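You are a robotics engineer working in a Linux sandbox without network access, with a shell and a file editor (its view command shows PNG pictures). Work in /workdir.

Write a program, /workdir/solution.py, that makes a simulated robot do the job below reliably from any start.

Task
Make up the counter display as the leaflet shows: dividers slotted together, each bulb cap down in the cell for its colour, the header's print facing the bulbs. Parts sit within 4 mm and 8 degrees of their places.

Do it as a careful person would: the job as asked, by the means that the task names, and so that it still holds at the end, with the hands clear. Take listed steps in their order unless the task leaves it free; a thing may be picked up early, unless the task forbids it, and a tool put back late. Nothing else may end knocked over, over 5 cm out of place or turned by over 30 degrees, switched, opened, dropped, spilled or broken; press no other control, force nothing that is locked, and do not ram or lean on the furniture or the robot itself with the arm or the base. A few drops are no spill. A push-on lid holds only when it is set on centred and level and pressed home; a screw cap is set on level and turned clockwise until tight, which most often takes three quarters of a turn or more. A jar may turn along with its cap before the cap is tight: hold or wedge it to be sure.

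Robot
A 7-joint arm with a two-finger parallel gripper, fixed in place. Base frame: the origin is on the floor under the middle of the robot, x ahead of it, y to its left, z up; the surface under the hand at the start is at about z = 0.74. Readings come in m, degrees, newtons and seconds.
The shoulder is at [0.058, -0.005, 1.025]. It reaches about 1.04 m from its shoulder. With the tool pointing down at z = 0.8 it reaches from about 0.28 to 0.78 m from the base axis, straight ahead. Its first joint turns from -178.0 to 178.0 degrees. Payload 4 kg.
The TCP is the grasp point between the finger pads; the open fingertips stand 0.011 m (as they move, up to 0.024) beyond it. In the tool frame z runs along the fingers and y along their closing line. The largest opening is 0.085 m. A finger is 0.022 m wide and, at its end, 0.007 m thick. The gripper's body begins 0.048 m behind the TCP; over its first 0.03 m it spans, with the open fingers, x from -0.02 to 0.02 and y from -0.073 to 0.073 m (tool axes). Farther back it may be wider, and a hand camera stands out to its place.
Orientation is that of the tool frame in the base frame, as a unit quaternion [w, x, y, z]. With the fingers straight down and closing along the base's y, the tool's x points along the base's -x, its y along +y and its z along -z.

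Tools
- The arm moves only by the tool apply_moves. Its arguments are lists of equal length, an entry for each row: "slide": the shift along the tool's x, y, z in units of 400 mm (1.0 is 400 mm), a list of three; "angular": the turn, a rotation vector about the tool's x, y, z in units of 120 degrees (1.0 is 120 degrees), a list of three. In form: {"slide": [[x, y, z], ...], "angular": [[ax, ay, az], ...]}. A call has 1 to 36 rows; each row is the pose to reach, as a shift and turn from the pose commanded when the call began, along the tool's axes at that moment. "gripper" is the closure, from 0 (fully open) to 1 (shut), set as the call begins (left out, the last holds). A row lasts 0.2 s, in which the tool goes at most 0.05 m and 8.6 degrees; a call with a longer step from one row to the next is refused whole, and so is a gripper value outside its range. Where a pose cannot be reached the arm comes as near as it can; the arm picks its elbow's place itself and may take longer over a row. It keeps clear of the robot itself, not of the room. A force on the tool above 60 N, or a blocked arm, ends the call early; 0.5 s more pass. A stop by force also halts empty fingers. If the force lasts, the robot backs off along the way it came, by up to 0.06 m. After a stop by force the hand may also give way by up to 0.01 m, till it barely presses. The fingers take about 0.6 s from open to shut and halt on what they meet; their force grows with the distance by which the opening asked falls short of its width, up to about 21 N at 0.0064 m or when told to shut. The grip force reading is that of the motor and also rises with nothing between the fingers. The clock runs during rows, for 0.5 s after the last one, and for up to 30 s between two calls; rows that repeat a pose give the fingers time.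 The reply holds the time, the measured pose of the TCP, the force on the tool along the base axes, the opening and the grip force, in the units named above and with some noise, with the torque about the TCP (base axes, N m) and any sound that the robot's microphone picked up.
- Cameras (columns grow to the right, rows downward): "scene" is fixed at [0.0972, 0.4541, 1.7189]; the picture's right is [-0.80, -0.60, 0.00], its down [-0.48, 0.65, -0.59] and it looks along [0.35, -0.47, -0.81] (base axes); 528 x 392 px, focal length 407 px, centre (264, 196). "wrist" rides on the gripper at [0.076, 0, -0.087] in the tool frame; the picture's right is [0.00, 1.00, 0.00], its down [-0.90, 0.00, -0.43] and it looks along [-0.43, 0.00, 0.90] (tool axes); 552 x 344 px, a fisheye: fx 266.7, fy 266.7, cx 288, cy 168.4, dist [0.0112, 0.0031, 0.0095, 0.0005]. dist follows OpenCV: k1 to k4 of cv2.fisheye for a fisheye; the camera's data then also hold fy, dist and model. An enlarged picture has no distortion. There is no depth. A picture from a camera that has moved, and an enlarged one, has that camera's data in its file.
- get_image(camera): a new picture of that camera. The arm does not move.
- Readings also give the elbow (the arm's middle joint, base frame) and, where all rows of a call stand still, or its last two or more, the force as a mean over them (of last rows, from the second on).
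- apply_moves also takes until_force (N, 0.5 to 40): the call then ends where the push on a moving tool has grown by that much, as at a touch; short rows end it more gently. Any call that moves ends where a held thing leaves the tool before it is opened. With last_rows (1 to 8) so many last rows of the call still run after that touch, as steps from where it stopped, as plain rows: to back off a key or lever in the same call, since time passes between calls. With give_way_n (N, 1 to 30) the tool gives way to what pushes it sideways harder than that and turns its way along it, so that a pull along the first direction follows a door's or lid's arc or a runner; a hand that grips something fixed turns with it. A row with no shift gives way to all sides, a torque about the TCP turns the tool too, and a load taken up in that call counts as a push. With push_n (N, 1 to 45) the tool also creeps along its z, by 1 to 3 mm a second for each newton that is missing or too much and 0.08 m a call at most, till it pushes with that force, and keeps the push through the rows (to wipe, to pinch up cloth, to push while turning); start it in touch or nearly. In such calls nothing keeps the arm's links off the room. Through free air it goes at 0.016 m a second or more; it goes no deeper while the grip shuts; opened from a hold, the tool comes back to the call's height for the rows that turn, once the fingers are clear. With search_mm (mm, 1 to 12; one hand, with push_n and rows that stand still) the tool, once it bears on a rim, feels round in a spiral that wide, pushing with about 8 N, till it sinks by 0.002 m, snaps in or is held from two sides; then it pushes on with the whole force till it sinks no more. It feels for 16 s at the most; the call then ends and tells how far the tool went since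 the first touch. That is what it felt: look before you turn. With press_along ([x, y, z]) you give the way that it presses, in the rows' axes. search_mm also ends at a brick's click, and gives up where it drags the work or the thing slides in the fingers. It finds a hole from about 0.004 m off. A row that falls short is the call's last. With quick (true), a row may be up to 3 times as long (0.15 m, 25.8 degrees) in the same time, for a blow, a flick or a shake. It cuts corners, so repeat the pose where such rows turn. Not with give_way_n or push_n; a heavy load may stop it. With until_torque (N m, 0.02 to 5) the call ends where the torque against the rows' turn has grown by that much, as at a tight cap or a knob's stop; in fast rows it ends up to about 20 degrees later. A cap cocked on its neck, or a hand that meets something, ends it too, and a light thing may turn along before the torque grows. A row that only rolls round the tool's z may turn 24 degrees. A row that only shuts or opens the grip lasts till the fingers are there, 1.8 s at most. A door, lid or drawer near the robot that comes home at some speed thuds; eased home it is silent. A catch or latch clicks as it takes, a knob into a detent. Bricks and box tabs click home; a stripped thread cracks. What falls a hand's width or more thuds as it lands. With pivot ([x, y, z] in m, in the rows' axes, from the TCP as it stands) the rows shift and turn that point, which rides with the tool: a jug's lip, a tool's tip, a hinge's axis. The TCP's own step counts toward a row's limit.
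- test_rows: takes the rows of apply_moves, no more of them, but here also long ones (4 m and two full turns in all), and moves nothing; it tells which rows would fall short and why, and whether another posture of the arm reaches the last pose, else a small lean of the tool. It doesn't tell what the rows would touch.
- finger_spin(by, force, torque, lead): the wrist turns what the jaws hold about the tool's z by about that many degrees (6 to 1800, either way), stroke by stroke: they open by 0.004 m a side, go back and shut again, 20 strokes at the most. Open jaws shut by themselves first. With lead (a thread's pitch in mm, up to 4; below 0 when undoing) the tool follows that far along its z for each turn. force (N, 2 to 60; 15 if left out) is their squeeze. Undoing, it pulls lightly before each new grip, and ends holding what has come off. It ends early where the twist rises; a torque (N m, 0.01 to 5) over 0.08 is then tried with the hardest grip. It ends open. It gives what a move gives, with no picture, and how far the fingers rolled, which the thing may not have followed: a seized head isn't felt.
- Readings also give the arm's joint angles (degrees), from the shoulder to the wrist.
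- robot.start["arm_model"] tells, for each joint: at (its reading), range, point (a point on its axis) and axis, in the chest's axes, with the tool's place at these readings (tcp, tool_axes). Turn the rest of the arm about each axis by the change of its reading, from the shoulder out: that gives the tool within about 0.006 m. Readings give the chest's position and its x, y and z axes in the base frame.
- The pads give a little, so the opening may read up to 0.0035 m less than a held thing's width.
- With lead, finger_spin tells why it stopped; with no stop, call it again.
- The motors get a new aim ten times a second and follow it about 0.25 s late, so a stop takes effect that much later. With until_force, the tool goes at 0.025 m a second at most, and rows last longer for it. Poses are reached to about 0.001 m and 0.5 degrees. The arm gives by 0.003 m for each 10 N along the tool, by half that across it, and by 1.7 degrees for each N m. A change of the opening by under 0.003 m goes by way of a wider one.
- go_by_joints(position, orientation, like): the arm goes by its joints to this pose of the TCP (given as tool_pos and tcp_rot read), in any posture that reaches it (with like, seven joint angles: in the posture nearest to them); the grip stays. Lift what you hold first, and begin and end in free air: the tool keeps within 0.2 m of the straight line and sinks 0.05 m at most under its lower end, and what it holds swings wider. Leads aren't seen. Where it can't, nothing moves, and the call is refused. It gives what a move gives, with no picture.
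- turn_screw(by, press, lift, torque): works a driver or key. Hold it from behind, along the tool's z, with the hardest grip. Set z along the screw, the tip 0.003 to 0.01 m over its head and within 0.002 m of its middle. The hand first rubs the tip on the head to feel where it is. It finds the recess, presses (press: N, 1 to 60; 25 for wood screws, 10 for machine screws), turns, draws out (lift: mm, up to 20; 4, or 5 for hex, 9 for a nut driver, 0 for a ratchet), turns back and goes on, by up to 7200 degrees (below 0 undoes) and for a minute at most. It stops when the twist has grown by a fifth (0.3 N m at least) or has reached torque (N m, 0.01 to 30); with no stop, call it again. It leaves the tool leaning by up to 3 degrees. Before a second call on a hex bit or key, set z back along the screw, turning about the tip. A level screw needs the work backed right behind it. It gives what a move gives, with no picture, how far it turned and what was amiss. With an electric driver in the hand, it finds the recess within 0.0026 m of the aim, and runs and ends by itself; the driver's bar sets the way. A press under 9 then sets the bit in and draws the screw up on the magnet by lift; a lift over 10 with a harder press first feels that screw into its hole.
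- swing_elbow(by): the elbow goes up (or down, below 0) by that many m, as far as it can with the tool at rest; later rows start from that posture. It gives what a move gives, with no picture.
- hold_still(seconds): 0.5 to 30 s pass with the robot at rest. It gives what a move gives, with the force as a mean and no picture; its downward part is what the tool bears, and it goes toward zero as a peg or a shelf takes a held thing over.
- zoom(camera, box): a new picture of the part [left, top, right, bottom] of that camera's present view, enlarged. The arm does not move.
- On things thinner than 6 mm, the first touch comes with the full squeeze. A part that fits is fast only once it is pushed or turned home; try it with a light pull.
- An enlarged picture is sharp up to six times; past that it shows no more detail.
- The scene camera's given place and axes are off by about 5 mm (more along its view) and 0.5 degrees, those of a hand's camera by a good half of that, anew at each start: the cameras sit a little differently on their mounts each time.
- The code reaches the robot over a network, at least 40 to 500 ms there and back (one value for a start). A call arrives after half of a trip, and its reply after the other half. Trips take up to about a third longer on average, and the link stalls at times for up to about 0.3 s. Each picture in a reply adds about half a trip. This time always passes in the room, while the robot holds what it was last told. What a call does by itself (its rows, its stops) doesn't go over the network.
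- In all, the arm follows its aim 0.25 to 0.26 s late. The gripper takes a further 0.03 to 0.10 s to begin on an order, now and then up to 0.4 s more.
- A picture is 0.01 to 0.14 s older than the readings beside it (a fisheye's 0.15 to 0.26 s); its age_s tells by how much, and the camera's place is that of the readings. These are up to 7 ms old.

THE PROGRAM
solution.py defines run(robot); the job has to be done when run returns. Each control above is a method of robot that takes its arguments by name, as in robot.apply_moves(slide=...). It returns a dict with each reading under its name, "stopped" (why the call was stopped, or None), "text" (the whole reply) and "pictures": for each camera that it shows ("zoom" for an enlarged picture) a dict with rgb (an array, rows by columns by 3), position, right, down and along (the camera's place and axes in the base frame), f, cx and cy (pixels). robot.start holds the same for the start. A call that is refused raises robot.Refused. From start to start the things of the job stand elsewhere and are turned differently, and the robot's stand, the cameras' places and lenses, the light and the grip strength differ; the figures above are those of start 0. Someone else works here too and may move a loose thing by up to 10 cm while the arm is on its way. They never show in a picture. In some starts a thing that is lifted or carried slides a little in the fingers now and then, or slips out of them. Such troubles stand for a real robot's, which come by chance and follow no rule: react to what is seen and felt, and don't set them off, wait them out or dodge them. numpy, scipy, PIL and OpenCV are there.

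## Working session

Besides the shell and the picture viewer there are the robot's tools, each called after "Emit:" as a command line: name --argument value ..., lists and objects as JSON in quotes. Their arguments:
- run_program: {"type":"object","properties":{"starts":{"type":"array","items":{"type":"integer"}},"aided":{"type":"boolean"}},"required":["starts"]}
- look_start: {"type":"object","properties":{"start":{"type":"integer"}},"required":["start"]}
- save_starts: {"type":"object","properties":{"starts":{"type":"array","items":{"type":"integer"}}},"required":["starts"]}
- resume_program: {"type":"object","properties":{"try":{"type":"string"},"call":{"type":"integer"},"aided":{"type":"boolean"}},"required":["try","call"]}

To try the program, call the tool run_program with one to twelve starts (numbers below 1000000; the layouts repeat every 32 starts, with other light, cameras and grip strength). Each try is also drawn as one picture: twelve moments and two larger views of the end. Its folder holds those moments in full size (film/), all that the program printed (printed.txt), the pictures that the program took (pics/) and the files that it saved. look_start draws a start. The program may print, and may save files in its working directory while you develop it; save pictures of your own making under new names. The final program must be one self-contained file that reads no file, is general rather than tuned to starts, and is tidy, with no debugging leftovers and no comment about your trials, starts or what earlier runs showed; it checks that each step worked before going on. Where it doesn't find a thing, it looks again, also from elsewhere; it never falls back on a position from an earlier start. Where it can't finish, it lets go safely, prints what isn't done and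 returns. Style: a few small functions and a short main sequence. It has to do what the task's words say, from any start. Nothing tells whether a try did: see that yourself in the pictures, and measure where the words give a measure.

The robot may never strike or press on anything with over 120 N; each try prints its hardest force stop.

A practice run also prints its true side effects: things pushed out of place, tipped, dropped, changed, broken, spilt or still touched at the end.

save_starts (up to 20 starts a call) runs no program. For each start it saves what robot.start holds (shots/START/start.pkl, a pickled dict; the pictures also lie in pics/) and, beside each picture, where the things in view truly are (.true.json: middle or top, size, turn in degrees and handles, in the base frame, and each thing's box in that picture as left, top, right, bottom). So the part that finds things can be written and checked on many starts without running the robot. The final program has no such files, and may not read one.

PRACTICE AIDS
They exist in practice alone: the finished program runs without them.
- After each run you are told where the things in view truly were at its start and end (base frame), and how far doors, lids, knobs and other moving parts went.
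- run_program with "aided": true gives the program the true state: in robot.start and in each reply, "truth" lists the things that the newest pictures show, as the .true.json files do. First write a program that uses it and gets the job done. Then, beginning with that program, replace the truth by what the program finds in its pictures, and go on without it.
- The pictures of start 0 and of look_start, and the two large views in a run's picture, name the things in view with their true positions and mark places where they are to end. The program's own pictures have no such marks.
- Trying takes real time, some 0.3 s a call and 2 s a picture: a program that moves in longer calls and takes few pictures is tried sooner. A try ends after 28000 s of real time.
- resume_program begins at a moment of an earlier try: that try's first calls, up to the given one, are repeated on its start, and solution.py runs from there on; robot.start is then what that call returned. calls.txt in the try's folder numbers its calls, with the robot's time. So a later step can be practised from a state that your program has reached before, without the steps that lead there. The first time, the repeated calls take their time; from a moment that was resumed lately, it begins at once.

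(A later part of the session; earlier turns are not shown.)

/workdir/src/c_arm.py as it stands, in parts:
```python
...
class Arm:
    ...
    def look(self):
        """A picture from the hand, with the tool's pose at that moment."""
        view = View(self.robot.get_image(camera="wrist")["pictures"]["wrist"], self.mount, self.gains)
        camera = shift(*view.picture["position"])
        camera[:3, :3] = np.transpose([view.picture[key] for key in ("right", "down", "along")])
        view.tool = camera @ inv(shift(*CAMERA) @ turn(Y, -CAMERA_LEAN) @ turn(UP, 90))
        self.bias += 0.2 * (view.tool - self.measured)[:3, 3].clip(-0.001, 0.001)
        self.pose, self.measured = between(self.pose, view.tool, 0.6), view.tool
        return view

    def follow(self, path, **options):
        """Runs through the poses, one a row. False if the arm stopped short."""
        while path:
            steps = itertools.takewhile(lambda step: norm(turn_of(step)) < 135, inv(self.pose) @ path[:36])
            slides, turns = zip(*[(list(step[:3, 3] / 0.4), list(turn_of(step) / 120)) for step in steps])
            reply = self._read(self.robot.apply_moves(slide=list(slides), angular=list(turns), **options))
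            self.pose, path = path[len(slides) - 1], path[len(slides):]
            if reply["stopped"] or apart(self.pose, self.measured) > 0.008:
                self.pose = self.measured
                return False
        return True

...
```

Emit:
run_program --starts '[1024,1025,1026,1027,1028,1029,1030,1031,1032,1033,1034,1035]'

```text
start 1024: the program ran to its end; ended at 578 s after 333 calls; force stops 0; side effects: none; picture: runs/053_start1024/film.png
truly, at the start (base frame, m): display tray middle [0.551, -0.004, 0.769], turned -90.0 degrees; long divider middle [0.588, 0.308, 0.761], turned -91.0 degrees; long divider middle [0.63, 0.307, 0.761], turned -91.0 degrees; short divider middle [0.462, 0.311, 0.761], turned -91.0 degrees; short divider middle [0.504, 0.31, 0.761], turned -91.0 degrees; short divider middle [0.546, 0.309, 0.761], turned -91.0 degrees; header card middle [0.669, 0.306, 0.823], turned -91.0 degrees; yellow party bulb middle [0.586, -0.468, 0.776], turned -158.0 degrees; blue party bulb middle [0.653, -0.403, 0.776], turned -90.0 degrees; green party bulb middle [0.306, -0.331, 0.776], turned -177.0 degrees; red party bulb middle [0.327, -0.252, 0.776], turned -65.0 degrees; blue party bulb middle [0.475, -0.336, 0.78], turned -90.0 degrees; green party bulb middle [0.369, -0.408, 0.776], turned 4.0 degrees; red party bulb middle [0.475, -0.212, 0.78], turned -90.0 degrees; yellow party bulb middle [0.351, -0.102, 0.776], turned 152.0 degrees; green party bulb middle [0.639, -0.277, 0.776], turned 79.0 degrees
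truly, at the end (base frame, m): display tray middle [0.551, -0.004, 0.769], turned -90.0 degrees; long divider middle [0.578, -0.003, 0.775], turned -90.0 degrees; long divider middle [0.517, -0.005, 0.775], turned -90.0 degrees; short divider middle [0.548, -0.066, 0.775], turned -179.0 degrees; short divider middle [0.547, -0.004, 0.775], turned -179.0 degrees; short divider middle [0.547, 0.058, 0.775], turned -179.0 degrees; header card middle [0.647, -0.005, 0.819], turned -90.0 degrees; yellow party bulb middle [0.485, 0.089, 0.78], turned -113.0 degrees; blue party bulb middle [0.547, 0.089, 0.78], turned -75.0 degrees; green party bulb middle [0.547, 0.027, 0.78], turned -117.0 degrees; red party bulb middle [0.485, -0.097, 0.78], turned -35.0 degrees; blue party bulb middle [0.61, -0.096, 0.78], turned -59.0 degrees; green party bulb middle [0.485, -0.036, 0.78], turned 49.0 degrees; red party bulb middle [0.609, 0.028, 0.78], turned -90.0 degrees; yellow party bulb middle [0.61, -0.035, 0.78], turned 167.0 degrees; green party bulb middle [0.609, 0.09, 0.78], turned 94.0 degrees

start 1025: the program ran to its end; ended at 743 s after 366 calls; force stops 0; side effects: none; picture: runs/053_start1025/film.png
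truly, at the start (base frame, m): display tray middle [0.584, -0.193, 0.769], turned -137.0 degrees; long divider middle [0.819, -0.028, 0.761], turned -126.0 degrees; long divider middle [0.853, -0.052, 0.761], turned -126.0 degrees; short divider middle [0.716, 0.045, 0.761], turned -126.0 degrees; short divider middle [0.75, 0.021, 0.761], turned -126.0 degrees; short divider middle [0.784, -0.004, 0.761], turned -126.0 degrees; header card middle [0.885, -0.075, 0.823], turned -126.0 degrees; yellow party bulb middle [0.357, -0.594, 0.759], turned -121.0 degrees; blue party bulb middle [0.586, -0.585, 0.776], turned 75.0 degrees; green party bulb middle [0.228, -0.3, 0.776], turned 5.0 degrees; red party bulb middle [0.442, -0.388, 0.78], turned -135.0 degrees; blue party bulb middle [0.538, -0.439, 0.776], turned -121.0 degrees; green party bulb middle [0.126, -0.406, 0.776], turned -52.0 degrees; red party bulb middle [0.406, -0.487, 0.776], turned -164.0 degrees; yellow party bulb middle [0.359, -0.16, 0.776], turned -160.0 degrees; green party bulb middle [0.158, -0.504, 0.776], turned 48.0 degrees
truly, at the end (base frame, m): display tray middle [0.583, -0.193, 0.769], turned -136.0 degrees; long divider middle [0.603, -0.212, 0.775], turned -136.0 degrees; long divider middle [0.56, -0.168, 0.775], turned -136.0 degrees; short divider middle [0.537, -0.234, 0.775], turned 134.0 degrees; short divider middle [0.581, -0.19, 0.775], turned 135.0 degrees; short divider middle [0.626, -0.148, 0.775], turned -45.0 degrees; header card middle [0.65, -0.263, 0.819], turned -136.0 degrees; yellow party bulb middle [0.605, -0.081, 0.78], turned -136.0 degrees; blue party bulb middle [0.648, -0.127, 0.78], turned 179.0 degrees; green party bulb middle [0.691, -0.171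, 0.78], turned 49.0 degrees; red party bulb middle [0.559, -0.212, 0.78], turned -91.0 degrees; blue party bulb middle [0.561, -0.125, 0.78], turned -78.0 degrees; green party bulb middle [0.516, -0.166, 0.78], turned 36.0 degrees; red party bulb middle [0.471, -0.21, 0.78], turned -135.0 degrees; yellow party bulb middle [0.602, -0.257, 0.78], turned -131.0 degrees; green party bulb middle [0.603, -0.168, 0.78], turned 136.0 degrees

start 1026: the program ran to its end; ended at 688 s after 325 calls; force stops 0; side effects: none; picture: runs/053_start1026/film.png
truly, at the start (base frame, m): display tray middle [0.367, 0.421, 0.769], turned -56.0 degrees; long divider middle [0.22, 0.688, 0.761], turned -36.0 degrees; long divider middle [0.244, 0.722, 0.761], turned -36.0 degrees; short divider middle [0.146, 0.586, 0.761], turned -36.0 degrees; short divider middle [0.17, 0.62, 0.761], turned -36.0 degrees; short divider middle [0.195, 0.654, 0.761], turned -36.0 degrees; header card middle [0.268, 0.754, 0.823], turned -36.0 degrees; yellow party bulb middle [0.59, 0.233, 0.78], turned -46.0 degrees; blue party bulb middle [0.459, 0.057, 0.776], turned 156.0 degrees; green party bulb middle [0.731, 0.051, 0.776], turned 134.0 degrees; red party bulb middle [0.529, 0.01, 0.776], turned -145.0 degrees; blue party bulb middle [0.615, 0.414, 0.776], turned 146.0 degrees; green party bulb middle [0.718, 0.257, 0.776], turned -157.0 degrees; red party bulb middle [0.267, 0.159, 0.776], turned -3.0 degrees; yellow party bulb middle [0.685, -0.016, 0.776], turned -31.0 degrees; green party bulb middle [0.376, 0.114, 0.776], turned -157.0 degrees
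truly, at the end (base frame, m): display tray middle [0.366, 0.42, 0.769], turned -56.0 degrees; long divider middle [0.388, 0.436, 0.775], turned -56.0 degrees; long divider middle [0.337, 0.4, 0.775], turned -56.0 degrees; short divider middle [0.398, 0.367, 0.775], turned -146.0 degrees; short divider middle [0.363, 0.418, 0.775], turned -145.0 degrees; short divider middle [0.328, 0.469, 0.775], turned 35.0 degrees; header card middle [0.447, 0.473, 0.819], turned -56.0 degrees; yellow party bulb middle [0.415, 0.341, 0.78], turned -27.0 degrees; blue party bulb middle [0.31, 0.494, 0.78], turned -95.0 degrees; green party bulb middle [0.33, 0.357, 0.78], turned -177.0 degrees; red party bulb middle [0.365, 0.306, 0.78], turned -95.0 degrees; blue party bulb middle [0.466, 0.376, 0.78], turned 151.0 degrees; green party bulb middle [0.346, 0.443, 0.78], turned -107.0 degrees; red party bulb middle [0.381, 0.393, 0.78], turned 16.0 degrees; yellow party bulb middle [0.259, 0.459, 0.78], turned 34.0 degrees; green party bulb middle [0.361, 0.529, 0.78], turned 54.0 degrees

start 1027: the program ran to its end; ended at 637 s after 325 calls; force stops 0; side effects: none; picture: runs/053_start1027/film.png
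truly, at the start (base frame, m): display tray middle [0.447, 0.044, 0.769], turned -7.0 degrees; long divider middle [0.508, 0.342, 0.761], turned -105.0 degrees; long divider middle [0.549, 0.331, 0.761], turned -105.0 degrees; short divider middle [0.386, 0.375, 0.761], turned -105.0 degrees; short divider middle [0.427, 0.364, 0.761], turned -105.0 degrees; short divider middle [0.468, 0.353, 0.761], turned -105.0 degrees; header card middle [0.587, 0.321, 0.823], turned -105.0 degrees; yellow party bulb middle [0.674, -0.347, 0.776], turned -21.0 degrees; blue party bulb middle [0.31, -0.255, 0.776], turned 46.0 degrees; green party bulb middle [0.523, -0.504, 0.776], turned -83.0 degrees; red party bulb middle [0.545, -0.168, 0.776], turned 2.0 degrees; blue party bulb middle [0.632, -0.195, 0.776], turned 166.0 degrees; green party bulb middle [0.42, -0.517, 0.776], turned -169.0 degrees; red party bulb middle [0.657, -0.443, 0.776], turned 70.0 degrees; yellow party bulb middle [0.354, -0.123, 0.776], turned 92.0 degrees; green party bulb middle [0.32, -0.35, 0.776], turned -72.0 degrees
truly, at the end (base frame, m): display tray middle [0.447, 0.043, 0.769], turned -7.0 degrees; long divider middle [0.451, 0.07, 0.775], turned 173.0 degrees; long divider middle [0.442, 0.008, 0.775], turned 173.0 degrees; short divider middle [0.508, 0.032, 0.775], turned -98.0 degrees; short divider middle [0.447, 0.039, 0.775], turned -98.0 degrees; short divider middle [0.385, 0.047, 0.775], turned -97.0 degrees; header card middle [0.456, 0.139, 0.819], turned -7.0 degrees; yellow party bulb middle [0.346, -0.011, 0.78], turned 2.0 degrees; blue party bulb middle [0.408, -0.018, 0.78], turned 84.0 degrees; green party bulb middle [0.415, 0.043, 0.78], turned -30.0 degrees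; red party bulb middle [0.477, 0.036, 0.78], turned 10.0 degrees; blue party bulb middle [0.353, 0.051, 0.78], turned -171.0 degrees; green party bulb middle [0.469, -0.025, 0.78], turned -131.0 degrees; red party bulb middle [0.531, -0.033, 0.78], turned 93.0 degrees; yellow party bulb middle [0.484, 0.098, 0.78], turned 116.0 degrees; green party bulb middle [0.361, 0.113, 0.78], turned -4.0 degrees

start 1028: the program ran to its end; ended at 617 s after 327 calls; force stops 0; side effects: none; picture: runs/053_start1028/film.png
truly, at the start (base frame, m): display tray middle [0.335, 0.365, 0.769], turned -37.0 degrees; long divider middle [0.136, 0.588, 0.761], turned -58.0 degrees; long divider middle [0.171, 0.61, 0.761], turned -58.0 degrees; short divider middle [0.03, 0.52, 0.761], turned -58.0 degrees; short divider middle [0.065, 0.543, 0.761], turned -58.0 degrees; short divider middle [0.101, 0.565, 0.761], turned -58.0 degrees; header card middle [0.205, 0.632, 0.823], turned -58.0 degrees; yellow party bulb middle [0.443, 0.494, 0.776], turned 157.0 degrees; blue party bulb middle [0.352, 0.114, 0.776], turned -96.0 degrees; green party bulb middle [0.83, 0.253, 0.776], turned 73.0 degrees; red party bulb middle [0.677, 0.363, 0.776], turned -154.0 degrees; blue party bulb middle [0.573, 0.457, 0.776], turned 129.0 degrees; green party bulb middle [0.455, 0.081, 0.776], turned -55.0 degrees; red party bulb middle [0.662, -0.069, 0.776], turned -72.0 degrees; yellow party bulb middle [0.549, 0.197, 0.78], turned -46.0 degrees; green party bulb middle [0.551, -0.049, 0.776], turned -47.0 degrees
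truly, at the end (base frame, m): display tray middle [0.338, 0.364, 0.769], turned -36.0 degrees; long divider middle [0.354, 0.386, 0.775], turned -36.0 degrees; long divider middle [0.317, 0.336, 0.775], turned -36.0 degrees; short divider middle [0.386, 0.324, 0.775], turned -127.0 degrees; short divider middle [0.336, 0.361, 0.775], turned -126.0 degrees; short divider middle [0.286, 0.397, 0.775], turned -127.0 degrees; header card middle [0.395, 0.442, 0.819], turned -36.0 degrees; yellow party bulb middle [0.397, 0.393, 0.78], turned 166.0 degrees; blue party bulb middle [0.448, 0.357, 0.78], turned -72.0 degrees; green party bulb middle [0.325, 0.293, 0.78], turned 127.0 degrees; red party bulb middle [0.361, 0.344, 0.78], turned -130.0 degrees; blue party bulb middle [0.261, 0.416, 0.78], turned 138.0 degrees; green party bulb middle [0.296, 0.466, 0.78], turned 13.0 degrees; red party bulb middle [0.374, 0.257, 0.78], turned -33.0 degrees; yellow party bulb middle [0.223, 0.366, 0.78], turned -6.0 degrees; green party bulb middle [0.311, 0.38, 0.78], turned 23.0 degrees

start 1029: the program ran to its end; ended at 601 s after 319 calls; force stops 0; side effects: none; picture: runs/053_start1029/film.png
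truly, at the start (base frame, m): display tray middle [0.461, 0.092, 0.769], turned -91.0 degrees; long divider middle [0.537, 0.397, 0.761], turned -87.0 degrees; long divider middle [0.579, 0.399, 0.761], turned -87.0 degrees; short divider middle [0.412, 0.39, 0.761], turned -87.0 degrees; short divider middle [0.454, 0.393, 0.761], turned -87.0 degrees; short divider middle [0.496, 0.395, 0.761], turned -87.0 degrees; header card middle [0.619, 0.401, 0.823], turned -87.0 degrees; yellow party bulb middle [0.745, -0.208, 0.776], turned 79.0 degrees; blue party bulb middle [0.324, -0.352, 0.776], turned 151.0 degrees; green party bulb middle [0.321, -0.251, 0.776], turned -60.0 degrees; red party bulb middle [0.642, 0.128, 0.776], turned 84.0 degrees; blue party bulb middle [0.475, -0.235, 0.78], turned -91.0 degrees; green party bulb middle [0.71, -0.313, 0.776], turned 20.0 degrees; red party bulb middle [0.371, -0.095, 0.776], turned 28.0 degrees; yellow party bulb middle [0.664, 0.0, 0.776], turned 142.0 degrees; green party bulb middle [0.627, -0.245, 0.776], turned 137.0 degrees
truly, at the end (base frame, m): display tray middle [0.463, 0.089, 0.769], turned -91.0 degrees; long divider middle [0.49, 0.09, 0.775], turned -90.0 degrees; long divider middle [0.429, 0.09, 0.775], turned -91.0 degrees; short divider middle [0.458, 0.028, 0.775], turned -179.0 degrees; short divider middle [0.459, 0.089, 0.775], turned -179.0 degrees; short divider middle [0.46, 0.151, 0.775], turned -180.0 degrees; header card middle [0.559, 0.088, 0.819], turned -91.0 degrees; yellow party bulb middle [0.398, 0.184, 0.78], turned 109.0 degrees; blue party bulb middle [0.397, 0.122, 0.78], turned -135.0 degrees; green party bulb middle [0.522, 0.182, 0.78], turned 44.0 degrees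; red party bulb middle [0.459, 0.058, 0.78], turned 83.0 degrees; blue party bulb middle [0.46, 0.183, 0.78], turned -46.0 degrees; green party bulb middle [0.397, 0.059, 0.78], turned 65.0 degrees; red party bulb middle [0.396, -0.003, 0.78], turned 43.0 degrees; yellow party bulb middle [0.521, 0.058, 0.78], turned 157.0 degrees; green party bulb middle [0.459, 0.12, 0.78], turned -178.0 degrees

start 1030: the program ran to its end; ended at 269 s after 129 calls; force stops 0; side effects: none; picture: runs/053_start1030/film.png
truly, at the start (base frame, m): display tray middle [0.271, 0.482, 0.769], turned -47.0 degrees; long divider middle [0.081, 0.699, 0.761], turned -54.0 degrees; long divider middle [0.115, 0.724, 0.761], turned -54.0 degrees; short divider middle [-0.021, 0.625, 0.761], turned -54.0 degrees; short divider middle [0.013, 0.65, 0.761], turned -54.0 degrees; short divider middle [0.047, 0.674, 0.761], turned -54.0 degrees; header card middle [0.147, 0.747, 0.823], turned -54.0 degrees; yellow party bulb middle [0.226, 0.271, 0.776], turned -68.0 degrees; blue party bulb middle [0.466, 0.124, 0.776], turned 138.0 degrees; green party bulb middle [0.527, 0.05, 0.776], turned -175.0 degrees; red party bulb middle [0.546, 0.282, 0.78], turned 177.0 degrees; blue party bulb middle [0.481, 0.54, 0.776], turned -33.0 degrees; green party bulb middle [0.553, 0.46, 0.776], turned -106.0 degrees; red party bulb middle [0.415, 0.328, 0.78], turned -45.0 degrees; yellow party bulb middle [0.711, 0.39, 0.776], turned -151.0 degrees; green party bulb middle [0.359, 0.176, 0.776], turned -90.0 degrees
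truly, at the end (base frame, m): display tray middle [0.271, 0.483, 0.769], turned -47.0 degrees; long divider middle [0.29, 0.502, 0.775], turned -47.0 degrees; long divider middle [0.129, 0.738, 0.754], turned -54.0 degrees; short divider middle [-0.021, 0.626, 0.761], turned -54.0 degrees; short divider middle [0.014, 0.651, 0.761], turned -54.0 degrees; short divider middle [0.048, 0.675, 0.761], turned -54.0 degrees; header card middle [0.147, 0.746, 0.823], turned -54.0 degrees; yellow party bulb middle [0.226, 0.271, 0.776], turned -68.0 degrees; blue party bulb middle [0.466, 0.124, 0.776], turned 138.0 degrees; green party bulb middle [0.527, 0.05, 0.776], turned -175.0 degrees; red party bulb middle [0.546, 0.282, 0.78], turned 177.0 degrees; blue party bulb middle [0.481, 0.54, 0.776], turned -33.0 degrees; green party bulb middle [0.553, 0.46, 0.776], turned -106.0 degrees; red party bulb middle [0.415, 0.328, 0.78], turned -45.0 degrees; yellow party bulb middle [0.711, 0.39, 0.776], turned -151.0 degrees; green party bulb middle [0.359, 0.176, 0.776], turned -90.0 degrees
Going after a long divider again: a thing slipped out of the fingers.
Not finished: a long divider could not be taken. Not in place: 12 x bulb, 1 x header, 1 x long divider, 3 x short divider

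start 1031: the program ran to its end; ended at 568 s after 315 calls; force stops 0; side effects: none; picture: runs/053_start1031/film.png
truly, at the start (base frame, m): display tray middle [0.425, -0.065, 0.769], turned -89.0 degrees; long divider middle [0.525, 0.227, 0.761], turned -80.0 degrees; long divider middle [0.567, 0.234, 0.761], turned -80.0 degrees; short divider middle [0.401, 0.205, 0.761], turned -80.0 degrees; short divider middle [0.443, 0.213, 0.761], turned -80.0 degrees; short divider middle [0.484, 0.22, 0.761], turned -80.0 degrees; header card middle [0.606, 0.241, 0.823], turned -80.0 degrees; yellow party bulb middle [0.548, -0.519, 0.776], turned -36.0 degrees; blue party bulb middle [0.55, -0.403, 0.776], turned 61.0 degrees; green party bulb middle [0.617, -0.22, 0.776], turned -157.0 degrees; red party bulb middle [0.573, 0.016, 0.776], turned -111.0 degrees; blue party bulb middle [0.275, -0.359, 0.776], turned -64.0 degrees; green party bulb middle [0.441, -0.44, 0.78], turned -90.0 degrees; red party bulb middle [0.264, -0.224, 0.776], turned 136.0 degrees; yellow party bulb middle [0.44, -0.316, 0.78], turned -90.0 degrees; green party bulb middle [0.248, -0.134, 0.776], turned 45.0 degrees
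truly, at the end (base frame, m): display tray middle [0.425, -0.063, 0.769], turned -89.0 degrees; long divider middle [0.452, -0.062, 0.775], turned -89.0 degrees; long divider middle [0.39, -0.063, 0.775], turned -89.0 degrees; short divider middle [0.423, -0.124, 0.775], turned -178.0 degrees; short divider middle [0.422, -0.063, 0.775], turned -179.0 degrees; short divider middle [0.42, -0.001, 0.775], turned -179.0 degrees; header card middle [0.522, -0.063, 0.819], turned -89.0 degrees; yellow party bulb middle [0.357, 0.029, 0.78], turned 25.0 degrees; blue party bulb middle [0.358, -0.033, 0.78], turned 123.0 degrees; green party bulb middle [0.421, -0.032, 0.78], turned -126.0 degrees; red party bulb middle [0.483, -0.031, 0.78], turned -109.0 degrees; blue party bulb middle [0.419, 0.03, 0.78], turned 42.0 degrees; green party bulb middle [0.361, -0.095, 0.78], turned -43.0 degrees; red party bulb middle [0.422, -0.094, 0.78], turned -178.0 degrees; yellow party bulb middle [0.485, -0.093, 0.78], turned -58.0 degrees; green party bulb middle [0.482, 0.031, 0.78], turned 76.0 degrees

start 1032: the program ran to its end; ended at 586 s after 327 calls; force stops 0; side effects: none; picture: runs/053_start1032/film.png
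truly, at the start (base frame, m): display tray middle [0.546, 0.126, 0.769], turned -85.0 degrees; long divider middle [0.51, 0.446, 0.761], turned -107.0 degrees; long divider middle [0.55, 0.434, 0.761], turned -107.0 degrees; short divider middle [0.389, 0.484, 0.761], turned -107.0 degrees; short divider middle [0.429, 0.471, 0.761], turned -107.0 degrees; short divider middle [0.469, 0.459, 0.761], turned -107.0 degrees; header card middle [0.587, 0.422, 0.823], turned -107.0 degrees; yellow party bulb middle [0.693, -0.361, 0.776], turned -152.0 degrees; blue party bulb middle [0.345, -0.284, 0.776], turned 8.0 degrees; green party bulb middle [0.775, -0.226, 0.776], turned 68.0 degrees; red party bulb middle [0.658, -0.063, 0.776], turned -10.0 degrees; blue party bulb middle [0.509, -0.413, 0.776], turned 179.0 degrees; green party bulb middle [0.374, -0.163, 0.776], turned 10.0 degrees; red party bulb middle [0.525, -0.112, 0.78], turned -90.0 degrees; yellow party bulb middle [0.378, -0.082, 0.776], turned -39.0 degrees; green party bulb middle [0.686, -0.156, 0.776], turned 32.0 degrees
truly, at the end (base frame, m): display tray middle [0.546, 0.125, 0.769], turned -85.0 degrees; long divider middle [0.573, 0.128, 0.775], turned -85.0 degrees; long divider middle [0.511, 0.123, 0.775], turned -85.0 degrees; short divider middle [0.548, 0.063, 0.775], turned -175.0 degrees; short divider middle [0.543, 0.125, 0.775], turned -175.0 degrees; short divider middle [0.537, 0.187, 0.775], turned -175.0 degrees; header card middle [0.642, 0.135, 0.819], turned -85.0 degrees; yellow party bulb middle [0.472, 0.212, 0.78], turned -102.0 degrees; blue party bulb middle [0.613, 0.039, 0.78], turned 59.0 degrees; green party bulb middle [0.483, 0.088, 0.78], turned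 88.0 degrees; red party bulb middle [0.546, 0.094, 0.78], turned 11.0 degrees; blue party bulb middle [0.478, 0.15, 0.78], turned -41.0 degrees; green party bulb middle [0.595, 0.223, 0.78], turned 60.0 degrees; red party bulb middle [0.489, 0.026, 0.78], turned -70.0 degrees; yellow party bulb middle [0.552, 0.033, 0.78], turned -19.0 degrees; green party bulb middle [0.539, 0.156, 0.78], turned 67.0 degrees

start 1033: the program ran to its end; ended at 661 s after 329 calls; force stops 0; side effects: none; picture: runs/053_start1033/film.png
truly, at the start (base frame, m): display tray middle [0.381, 0.355, 0.769], turned -42.0 degrees; long divider middle [0.229, 0.643, 0.761], turned -46.0 degrees; long divider middle [0.259, 0.672, 0.761], turned -46.0 degrees; short divider middle [0.139, 0.555, 0.761], turned -46.0 degrees; short divider middle [0.169, 0.584, 0.761], turned -46.0 degrees; short divider middle [0.199, 0.613, 0.761], turned -46.0 degrees; header card middle [0.287, 0.7, 0.823], turned -46.0 degrees; yellow party bulb middle [0.651, 0.358, 0.776], turned -81.0 degrees; blue party bulb middle [0.555, -0.021, 0.776], turned -137.0 degrees; green party bulb middle [0.629, -0.099, 0.776], turned 12.0 degrees; red party bulb middle [0.671, -0.033, 0.776], turned 61.0 degrees; blue party bulb middle [0.609, 0.134, 0.78], turned -45.0 degrees; green party bulb middle [0.708, 0.192, 0.776], turned 122.0 degrees; red party bulb middle [0.357, 0.155, 0.776], turned -168.0 degrees; yellow party bulb middle [0.498, 0.496, 0.776], turned 98.0 degrees; green party bulb middle [0.736, 0.042, 0.776], turned 179.0 degrees
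truly, at the end (base frame, m): display tray middle [0.38, 0.356, 0.769], turned -42.0 degrees; long divider middle [0.398, 0.377, 0.775], turned -42.0 degrees; long divider middle [0.356, 0.331, 0.775], turned -42.0 degrees; short divider middle [0.423, 0.313, 0.775], turned -132.0 degrees; short divider middle [0.378, 0.354, 0.775], turned -132.0 degrees; short divider middle [0.331, 0.395, 0.775], turned -132.0 degrees; header card middle [0.443, 0.429, 0.819], turned -42.0 degrees; yellow party bulb middle [0.448, 0.292, 0.78], turned -78.0 degrees; blue party bulb middle [0.313, 0.328, 0.78], turned -73.0 degrees; green party bulb middle [0.349, 0.462, 0.78], turned 91.0 degrees; red party bulb middle [0.405, 0.246, 0.78], turned 110.0 degrees; blue party bulb middle [0.308, 0.416, 0.78], turned 33.0 degrees; green party bulb middle [0.355, 0.375, 0.78], turned 156.0 degrees; red party bulb middle [0.396, 0.421, 0.78], turned -150.0 degrees; yellow party bulb middle [0.443, 0.379, 0.78], turned 86.0 degrees; green party bulb middle [0.36, 0.287, 0.78], turned -132.0 degrees

start 1034: the program ran to its end; ended at 658 s after 350 calls; force stops 0; side effects: none; picture: runs/053_start1034/film.png
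truly, at the start (base frame, m): display tray middle [0.257, 0.378, 0.769], turned -135.0 degrees; long divider middle [0.184, 0.661, 0.761], turned -40.0 degrees; long divider middle [0.211, 0.694, 0.761], turned -40.0 degrees; short divider middle [0.104, 0.564, 0.761], turned -40.0 degrees; short divider middle [0.131, 0.596, 0.761], turned -40.0 degrees; short divider middle [0.158, 0.629, 0.761], turned -40.0 degrees; header card middle [0.236, 0.724, 0.823], turned -40.0 degrees; yellow party bulb middle [0.542, 0.048, 0.776], turned 82.0 degrees; blue party bulb middle [0.779, 0.214, 0.776], turned -52.0 degrees; green party bulb middle [0.432, 0.069, 0.776], turned -150.0 degrees; red party bulb middle [0.493, 0.415, 0.776], turned -72.0 degrees; blue party bulb middle [0.709, -0.001, 0.776], turned -18.0 degrees; green party bulb middle [0.595, -0.057, 0.776], turned 67.0 degrees; red party bulb middle [0.381, 0.264, 0.776], turned 49.0 degrees; yellow party bulb middle [0.581, 0.37, 0.776], turned 176.0 degrees; green party bulb middle [0.674, 0.311, 0.776], turned 141.0 degrees
truly, at the end (base frame, m): display tray middle [0.254, 0.38, 0.769], turned -136.0 degrees; long divider middle [0.273, 0.359, 0.775], turned -136.0 degrees; long divider middle [0.231, 0.405, 0.775], turned -136.0 degrees; short divider middle [0.208, 0.339, 0.775], turned -46.0 degrees; short divider middle [0.252, 0.381, 0.775], turned -47.0 degrees; short divider middle [0.297, 0.425, 0.775], turned -46.0 degrees; header card middle [0.32, 0.309, 0.819], turned -136.0 degrees; yellow party bulb middle [0.275, 0.492, 0.78], turned 141.0 degrees; blue party bulb middle [0.318, 0.447, 0.78], turned -6.0 degrees; green party bulb middle [0.362, 0.403, 0.78], turned 11.0 degrees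; red party bulb middle [0.141, 0.362, 0.78], turned -42.0 degrees; blue party bulb middle [0.231, 0.449, 0.78], turned 58.0 degrees; green party bulb middle [0.186, 0.404, 0.78], turned 145.0 degrees; red party bulb middle [0.318, 0.359, 0.78], turned 62.0 degrees; yellow party bulb middle [0.273, 0.316, 0.78], turned -171.0 degrees; green party bulb middle [0.274, 0.404, 0.78], turned 171.0 degrees

start 1035: the program ran to its end; ended at 678 s after 313 calls; force stops 0; side effects: none; picture: runs/053_start1035/film.png
truly, at the start (base frame, m): display tray middle [0.497, -0.012, 0.769], turned -91.0 degrees; long divider middle [0.475, 0.305, 0.761], turned -91.0 degrees; long divider middle [0.517, 0.304, 0.761], turned -91.0 degrees; short divider middle [0.349, 0.307, 0.761], turned -91.0 degrees; short divider middle [0.391, 0.307, 0.761], turned -91.0 degrees; short divider middle [0.433, 0.306, 0.761], turned -91.0 degrees; header card middle [0.557, 0.304, 0.823], turned -91.0 degrees; yellow party bulb middle [0.678, -0.091, 0.776], turned 7.0 degrees; blue party bulb middle [0.658, -0.478, 0.776], turned -133.0 degrees; green party bulb middle [0.336, -0.322, 0.776], turned 159.0 degrees; red party bulb middle [0.688, -0.188, 0.776], turned 160.0 degrees; blue party bulb middle [0.259, -0.043, 0.776], turned -128.0 degrees; green party bulb middle [0.331, -0.14, 0.776], turned -59.0 degrees; red party bulb middle [0.681, 0.076, 0.776], turned 25.0 degrees; yellow party bulb middle [0.387, -0.484, 0.776], turned -114.0 degrees; green party bulb middle [0.544, -0.503, 0.776], turned 74.0 degrees
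truly, at the end (base frame, m): display tray middle [0.497, -0.012, 0.769], turned -92.0 degrees; long divider middle [0.525, -0.012, 0.775], turned -91.0 degrees; long divider middle [0.463, -0.011, 0.775], turned -92.0 degrees; short divider middle [0.493, -0.073, 0.775], turned 179.0 degrees; short divider middle [0.494, -0.011, 0.775], turned 179.0 degrees; short divider middle [0.496, 0.051, 0.775], turned 179.0 degrees; header card middle [0.594, -0.014, 0.819], turned -92.0 degrees; yellow party bulb middle [0.556, -0.044, 0.78], turned 6.0 degrees; blue party bulb middle [0.434, 0.022, 0.78], turned -74.0 degrees; green party bulb middle [0.494, 0.019, 0.78], turned -143.0 degrees; red party bulb middle [0.43, -0.103, 0.78], turned 173.0 degrees; blue party bulb middle [0.553, -0.106, 0.78], turned -129.0 degrees; green party bulb middle [0.558, 0.08, 0.78], turned 0.0 degrees; red party bulb middle [0.494, -0.043, 0.78], turned 8.0 degrees; yellow party bulb middle [0.435, 0.084, 0.78], turned -10.0 degrees; green party bulb middle [0.431, -0.041, 0.78], turned 118.0 degrees
```

View /workdir/runs/053_start1030/film.png

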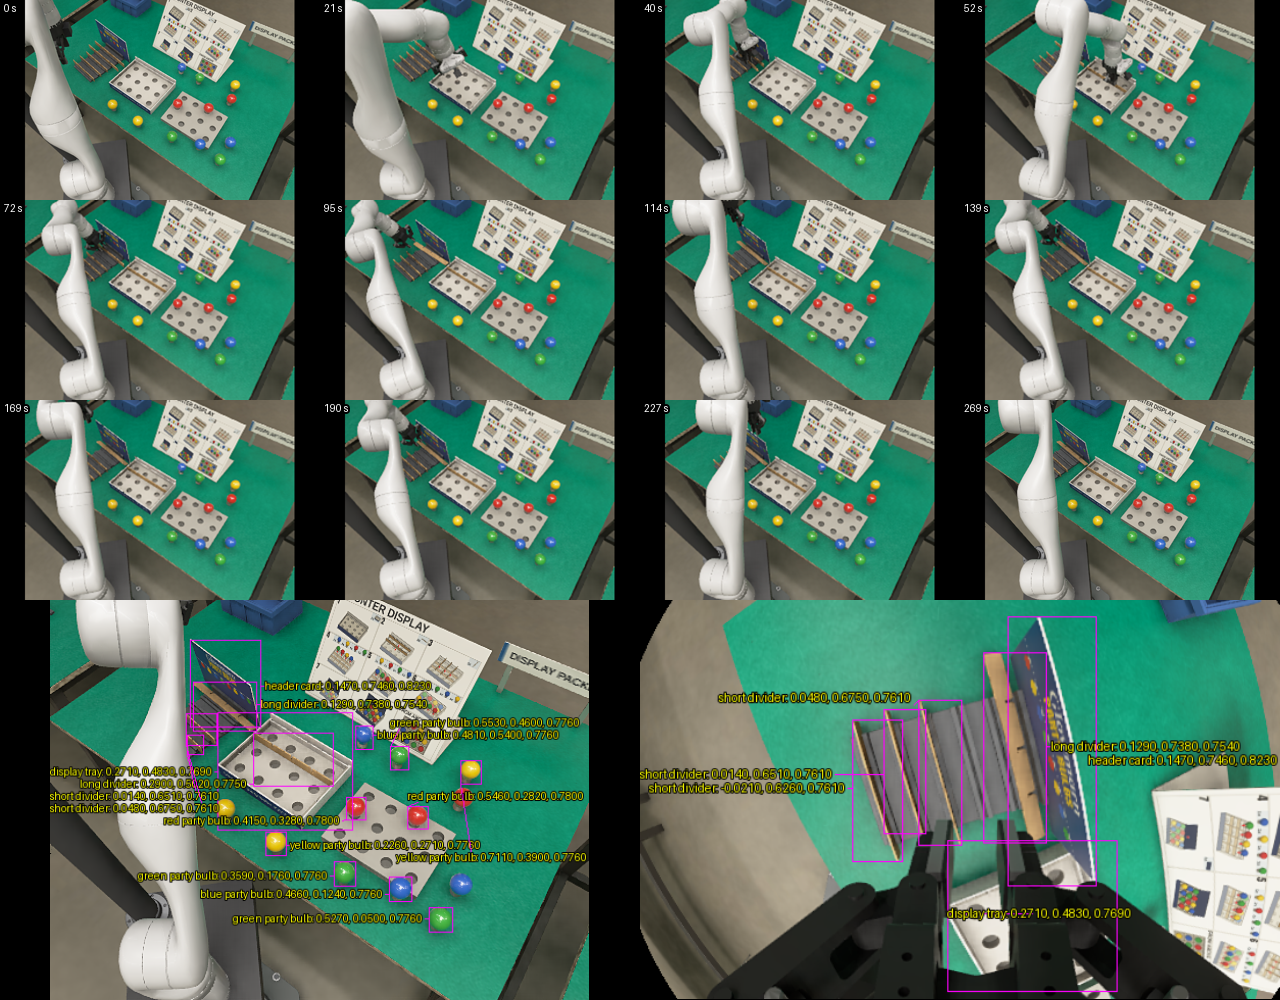

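```bash
cd /workdir && ls runs/053_start1030/pics | grep png | tr '\n' ' '; sed -n 28,129p runs/053_start1030/calls.txt | sed 's/apply_moves/m/;s/get_image/IMG/' | tr '\n' ';'
```

```text
000_scene.png 000_wrist.png 002_wrist.png 005_wrist.png 007_wrist.png 010_wrist.png 013_wrist.png 016_wrist.png 018_wrist.png 021_wrist.png 023_wrist.png 030_wrist.png 038_wrist.png 040_wrist.png 044_wrist.png 055_wrist.png 057_wrist.png 067_wrist.png 069_wrist.png 072_wrist.png 074_wrist.png 077_wrist.png 079_wrist.png 082_wrist.png 084_wrist.png 087_wrist.png 089_wrist.png 092_wrist.png 094_wrist.png 096_wrist.png 099_wrist.png 101_wrist.png 104_wrist.png 106_wrist.png 108_wrist.png 111_wrist.png 113_wrist.png 116_wrist.png 118_wrist.png 120_wrist.png 123_wrist.png 125_wrist.png 127_wrist.png 130_wrist.png 132_wrist.png 134_wrist.png 137_wrist.png 139_wrist.png 141_wrist.png 144_wrist.png 146_wrist.png 148_wrist.png 150_wrist.png 153_wrist.png 155_wrist.png 157_wrist.png 159_wrist.png 28 57.8 s m;29 57.9 s IMG;30 60.9 s m;31 61.0 s IMG;32 66.3 s m;33 68.7 s m;34 68.8 s IMG;35 71.5 s m;36 72.5 s m;37 74.5 s m;38 76.9 s m;39 77.9 s m;40 79.5 s m;41 83.2 s m;42 83.3 s IMG;43 87.5 s m;44 87.6 s IMG;45 95.0 s m;46 98.7 s m;47 99.9 s m;48 101.2 s m;49 102.8 s m;50 107.5 s m;51 107.5 s IMG;52 111.7 s m;53 111.8 s IMG;54 114.4 s m;55 114.5 s IMG;56 118.4 s m;57 118.5 s IMG;58 121.4 s m;59 121.6 s IMG;60 125.8 s m;61 126.0 s IMG;62 129.5 s m;63 129.6 s IMG;64 134.1 s m;65 134.3 s IMG;66 139.1 s m;67 139.2 s IMG;68 143.7 s m;69 143.8 s IMG;70 147.8 s m;71 147.9 s IMG;72 150.8 s m;73 150.9 s IMG;74 154.8 s m;75 155.0 s IMG;76 159.5 s m;77 159.6 s IMG;78 164.4 s m;79 164.5 s IMG;80 169.1 s m;81 169.2 s IMG;82 173.1 s m;83 173.2 s IMG;84 176.1 s m;85 176.2 s IMG;86 180.1 s m;87 180.3 s IMG;88 184.8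 s m;89 184.9 s IMG;90 189.7 s m;91 189.9 s IMG;92 194.4 s m;93 194.6 s IMG;94 198.5 s m;95 198.6 s IMG;96 201.5 s m;97 201.6 s IMG;98 205.5 s m;99 205.6 s IMG;100 210.1 s m;101 210.3 s IMG;102 215.1 s m;103 215.2 s IMG;104 219.8 s m;105 219.9 s IMG;106 223.8 s m;107 223.9 s IMG;108 226.8 s m;109 226.9 s IMG;110 230.8 s m;111 230.9 s IMG;112 235.5 s m;113 235.6 s IMG;114 240.3 s m;115 240.5 s IMG;116 245.1 s m;117 245.2 s IMG;118 249.1 s m;119 249.2 s IMG;120 252.1 s m;121 252.2 s IMG;122 256.1 s m;123 256.3 s IMG;124 260.8 s m;125 260.9 s IMG;126 265.7 s m;127 266.0 s IMG;128 268.8 s m;129 268.9 s IMG;
```

```bash
cd /workdir && python - <<'E'
import cv2,numpy as np
ims=[]
for n in ('044','055','057','067','069','072'):
    im=cv2.imread(f'runs/053_start1030/pics/{n}_wrist.png'); im=cv2.resize(im[0:260,66:510],None,fx=1.6,fy=1.6,interpolation=cv2.INTER_CUBIC)
    cv2.putText(im,str(n),(4,24),0,0.7,(255,255,255),2); ims.append(im)
cv2.imwrite('v/a.png',np.vstack([np.hstack(ims[i:i+2]) for i in (0,2,4)]))
E
```

```text
(no output)
```

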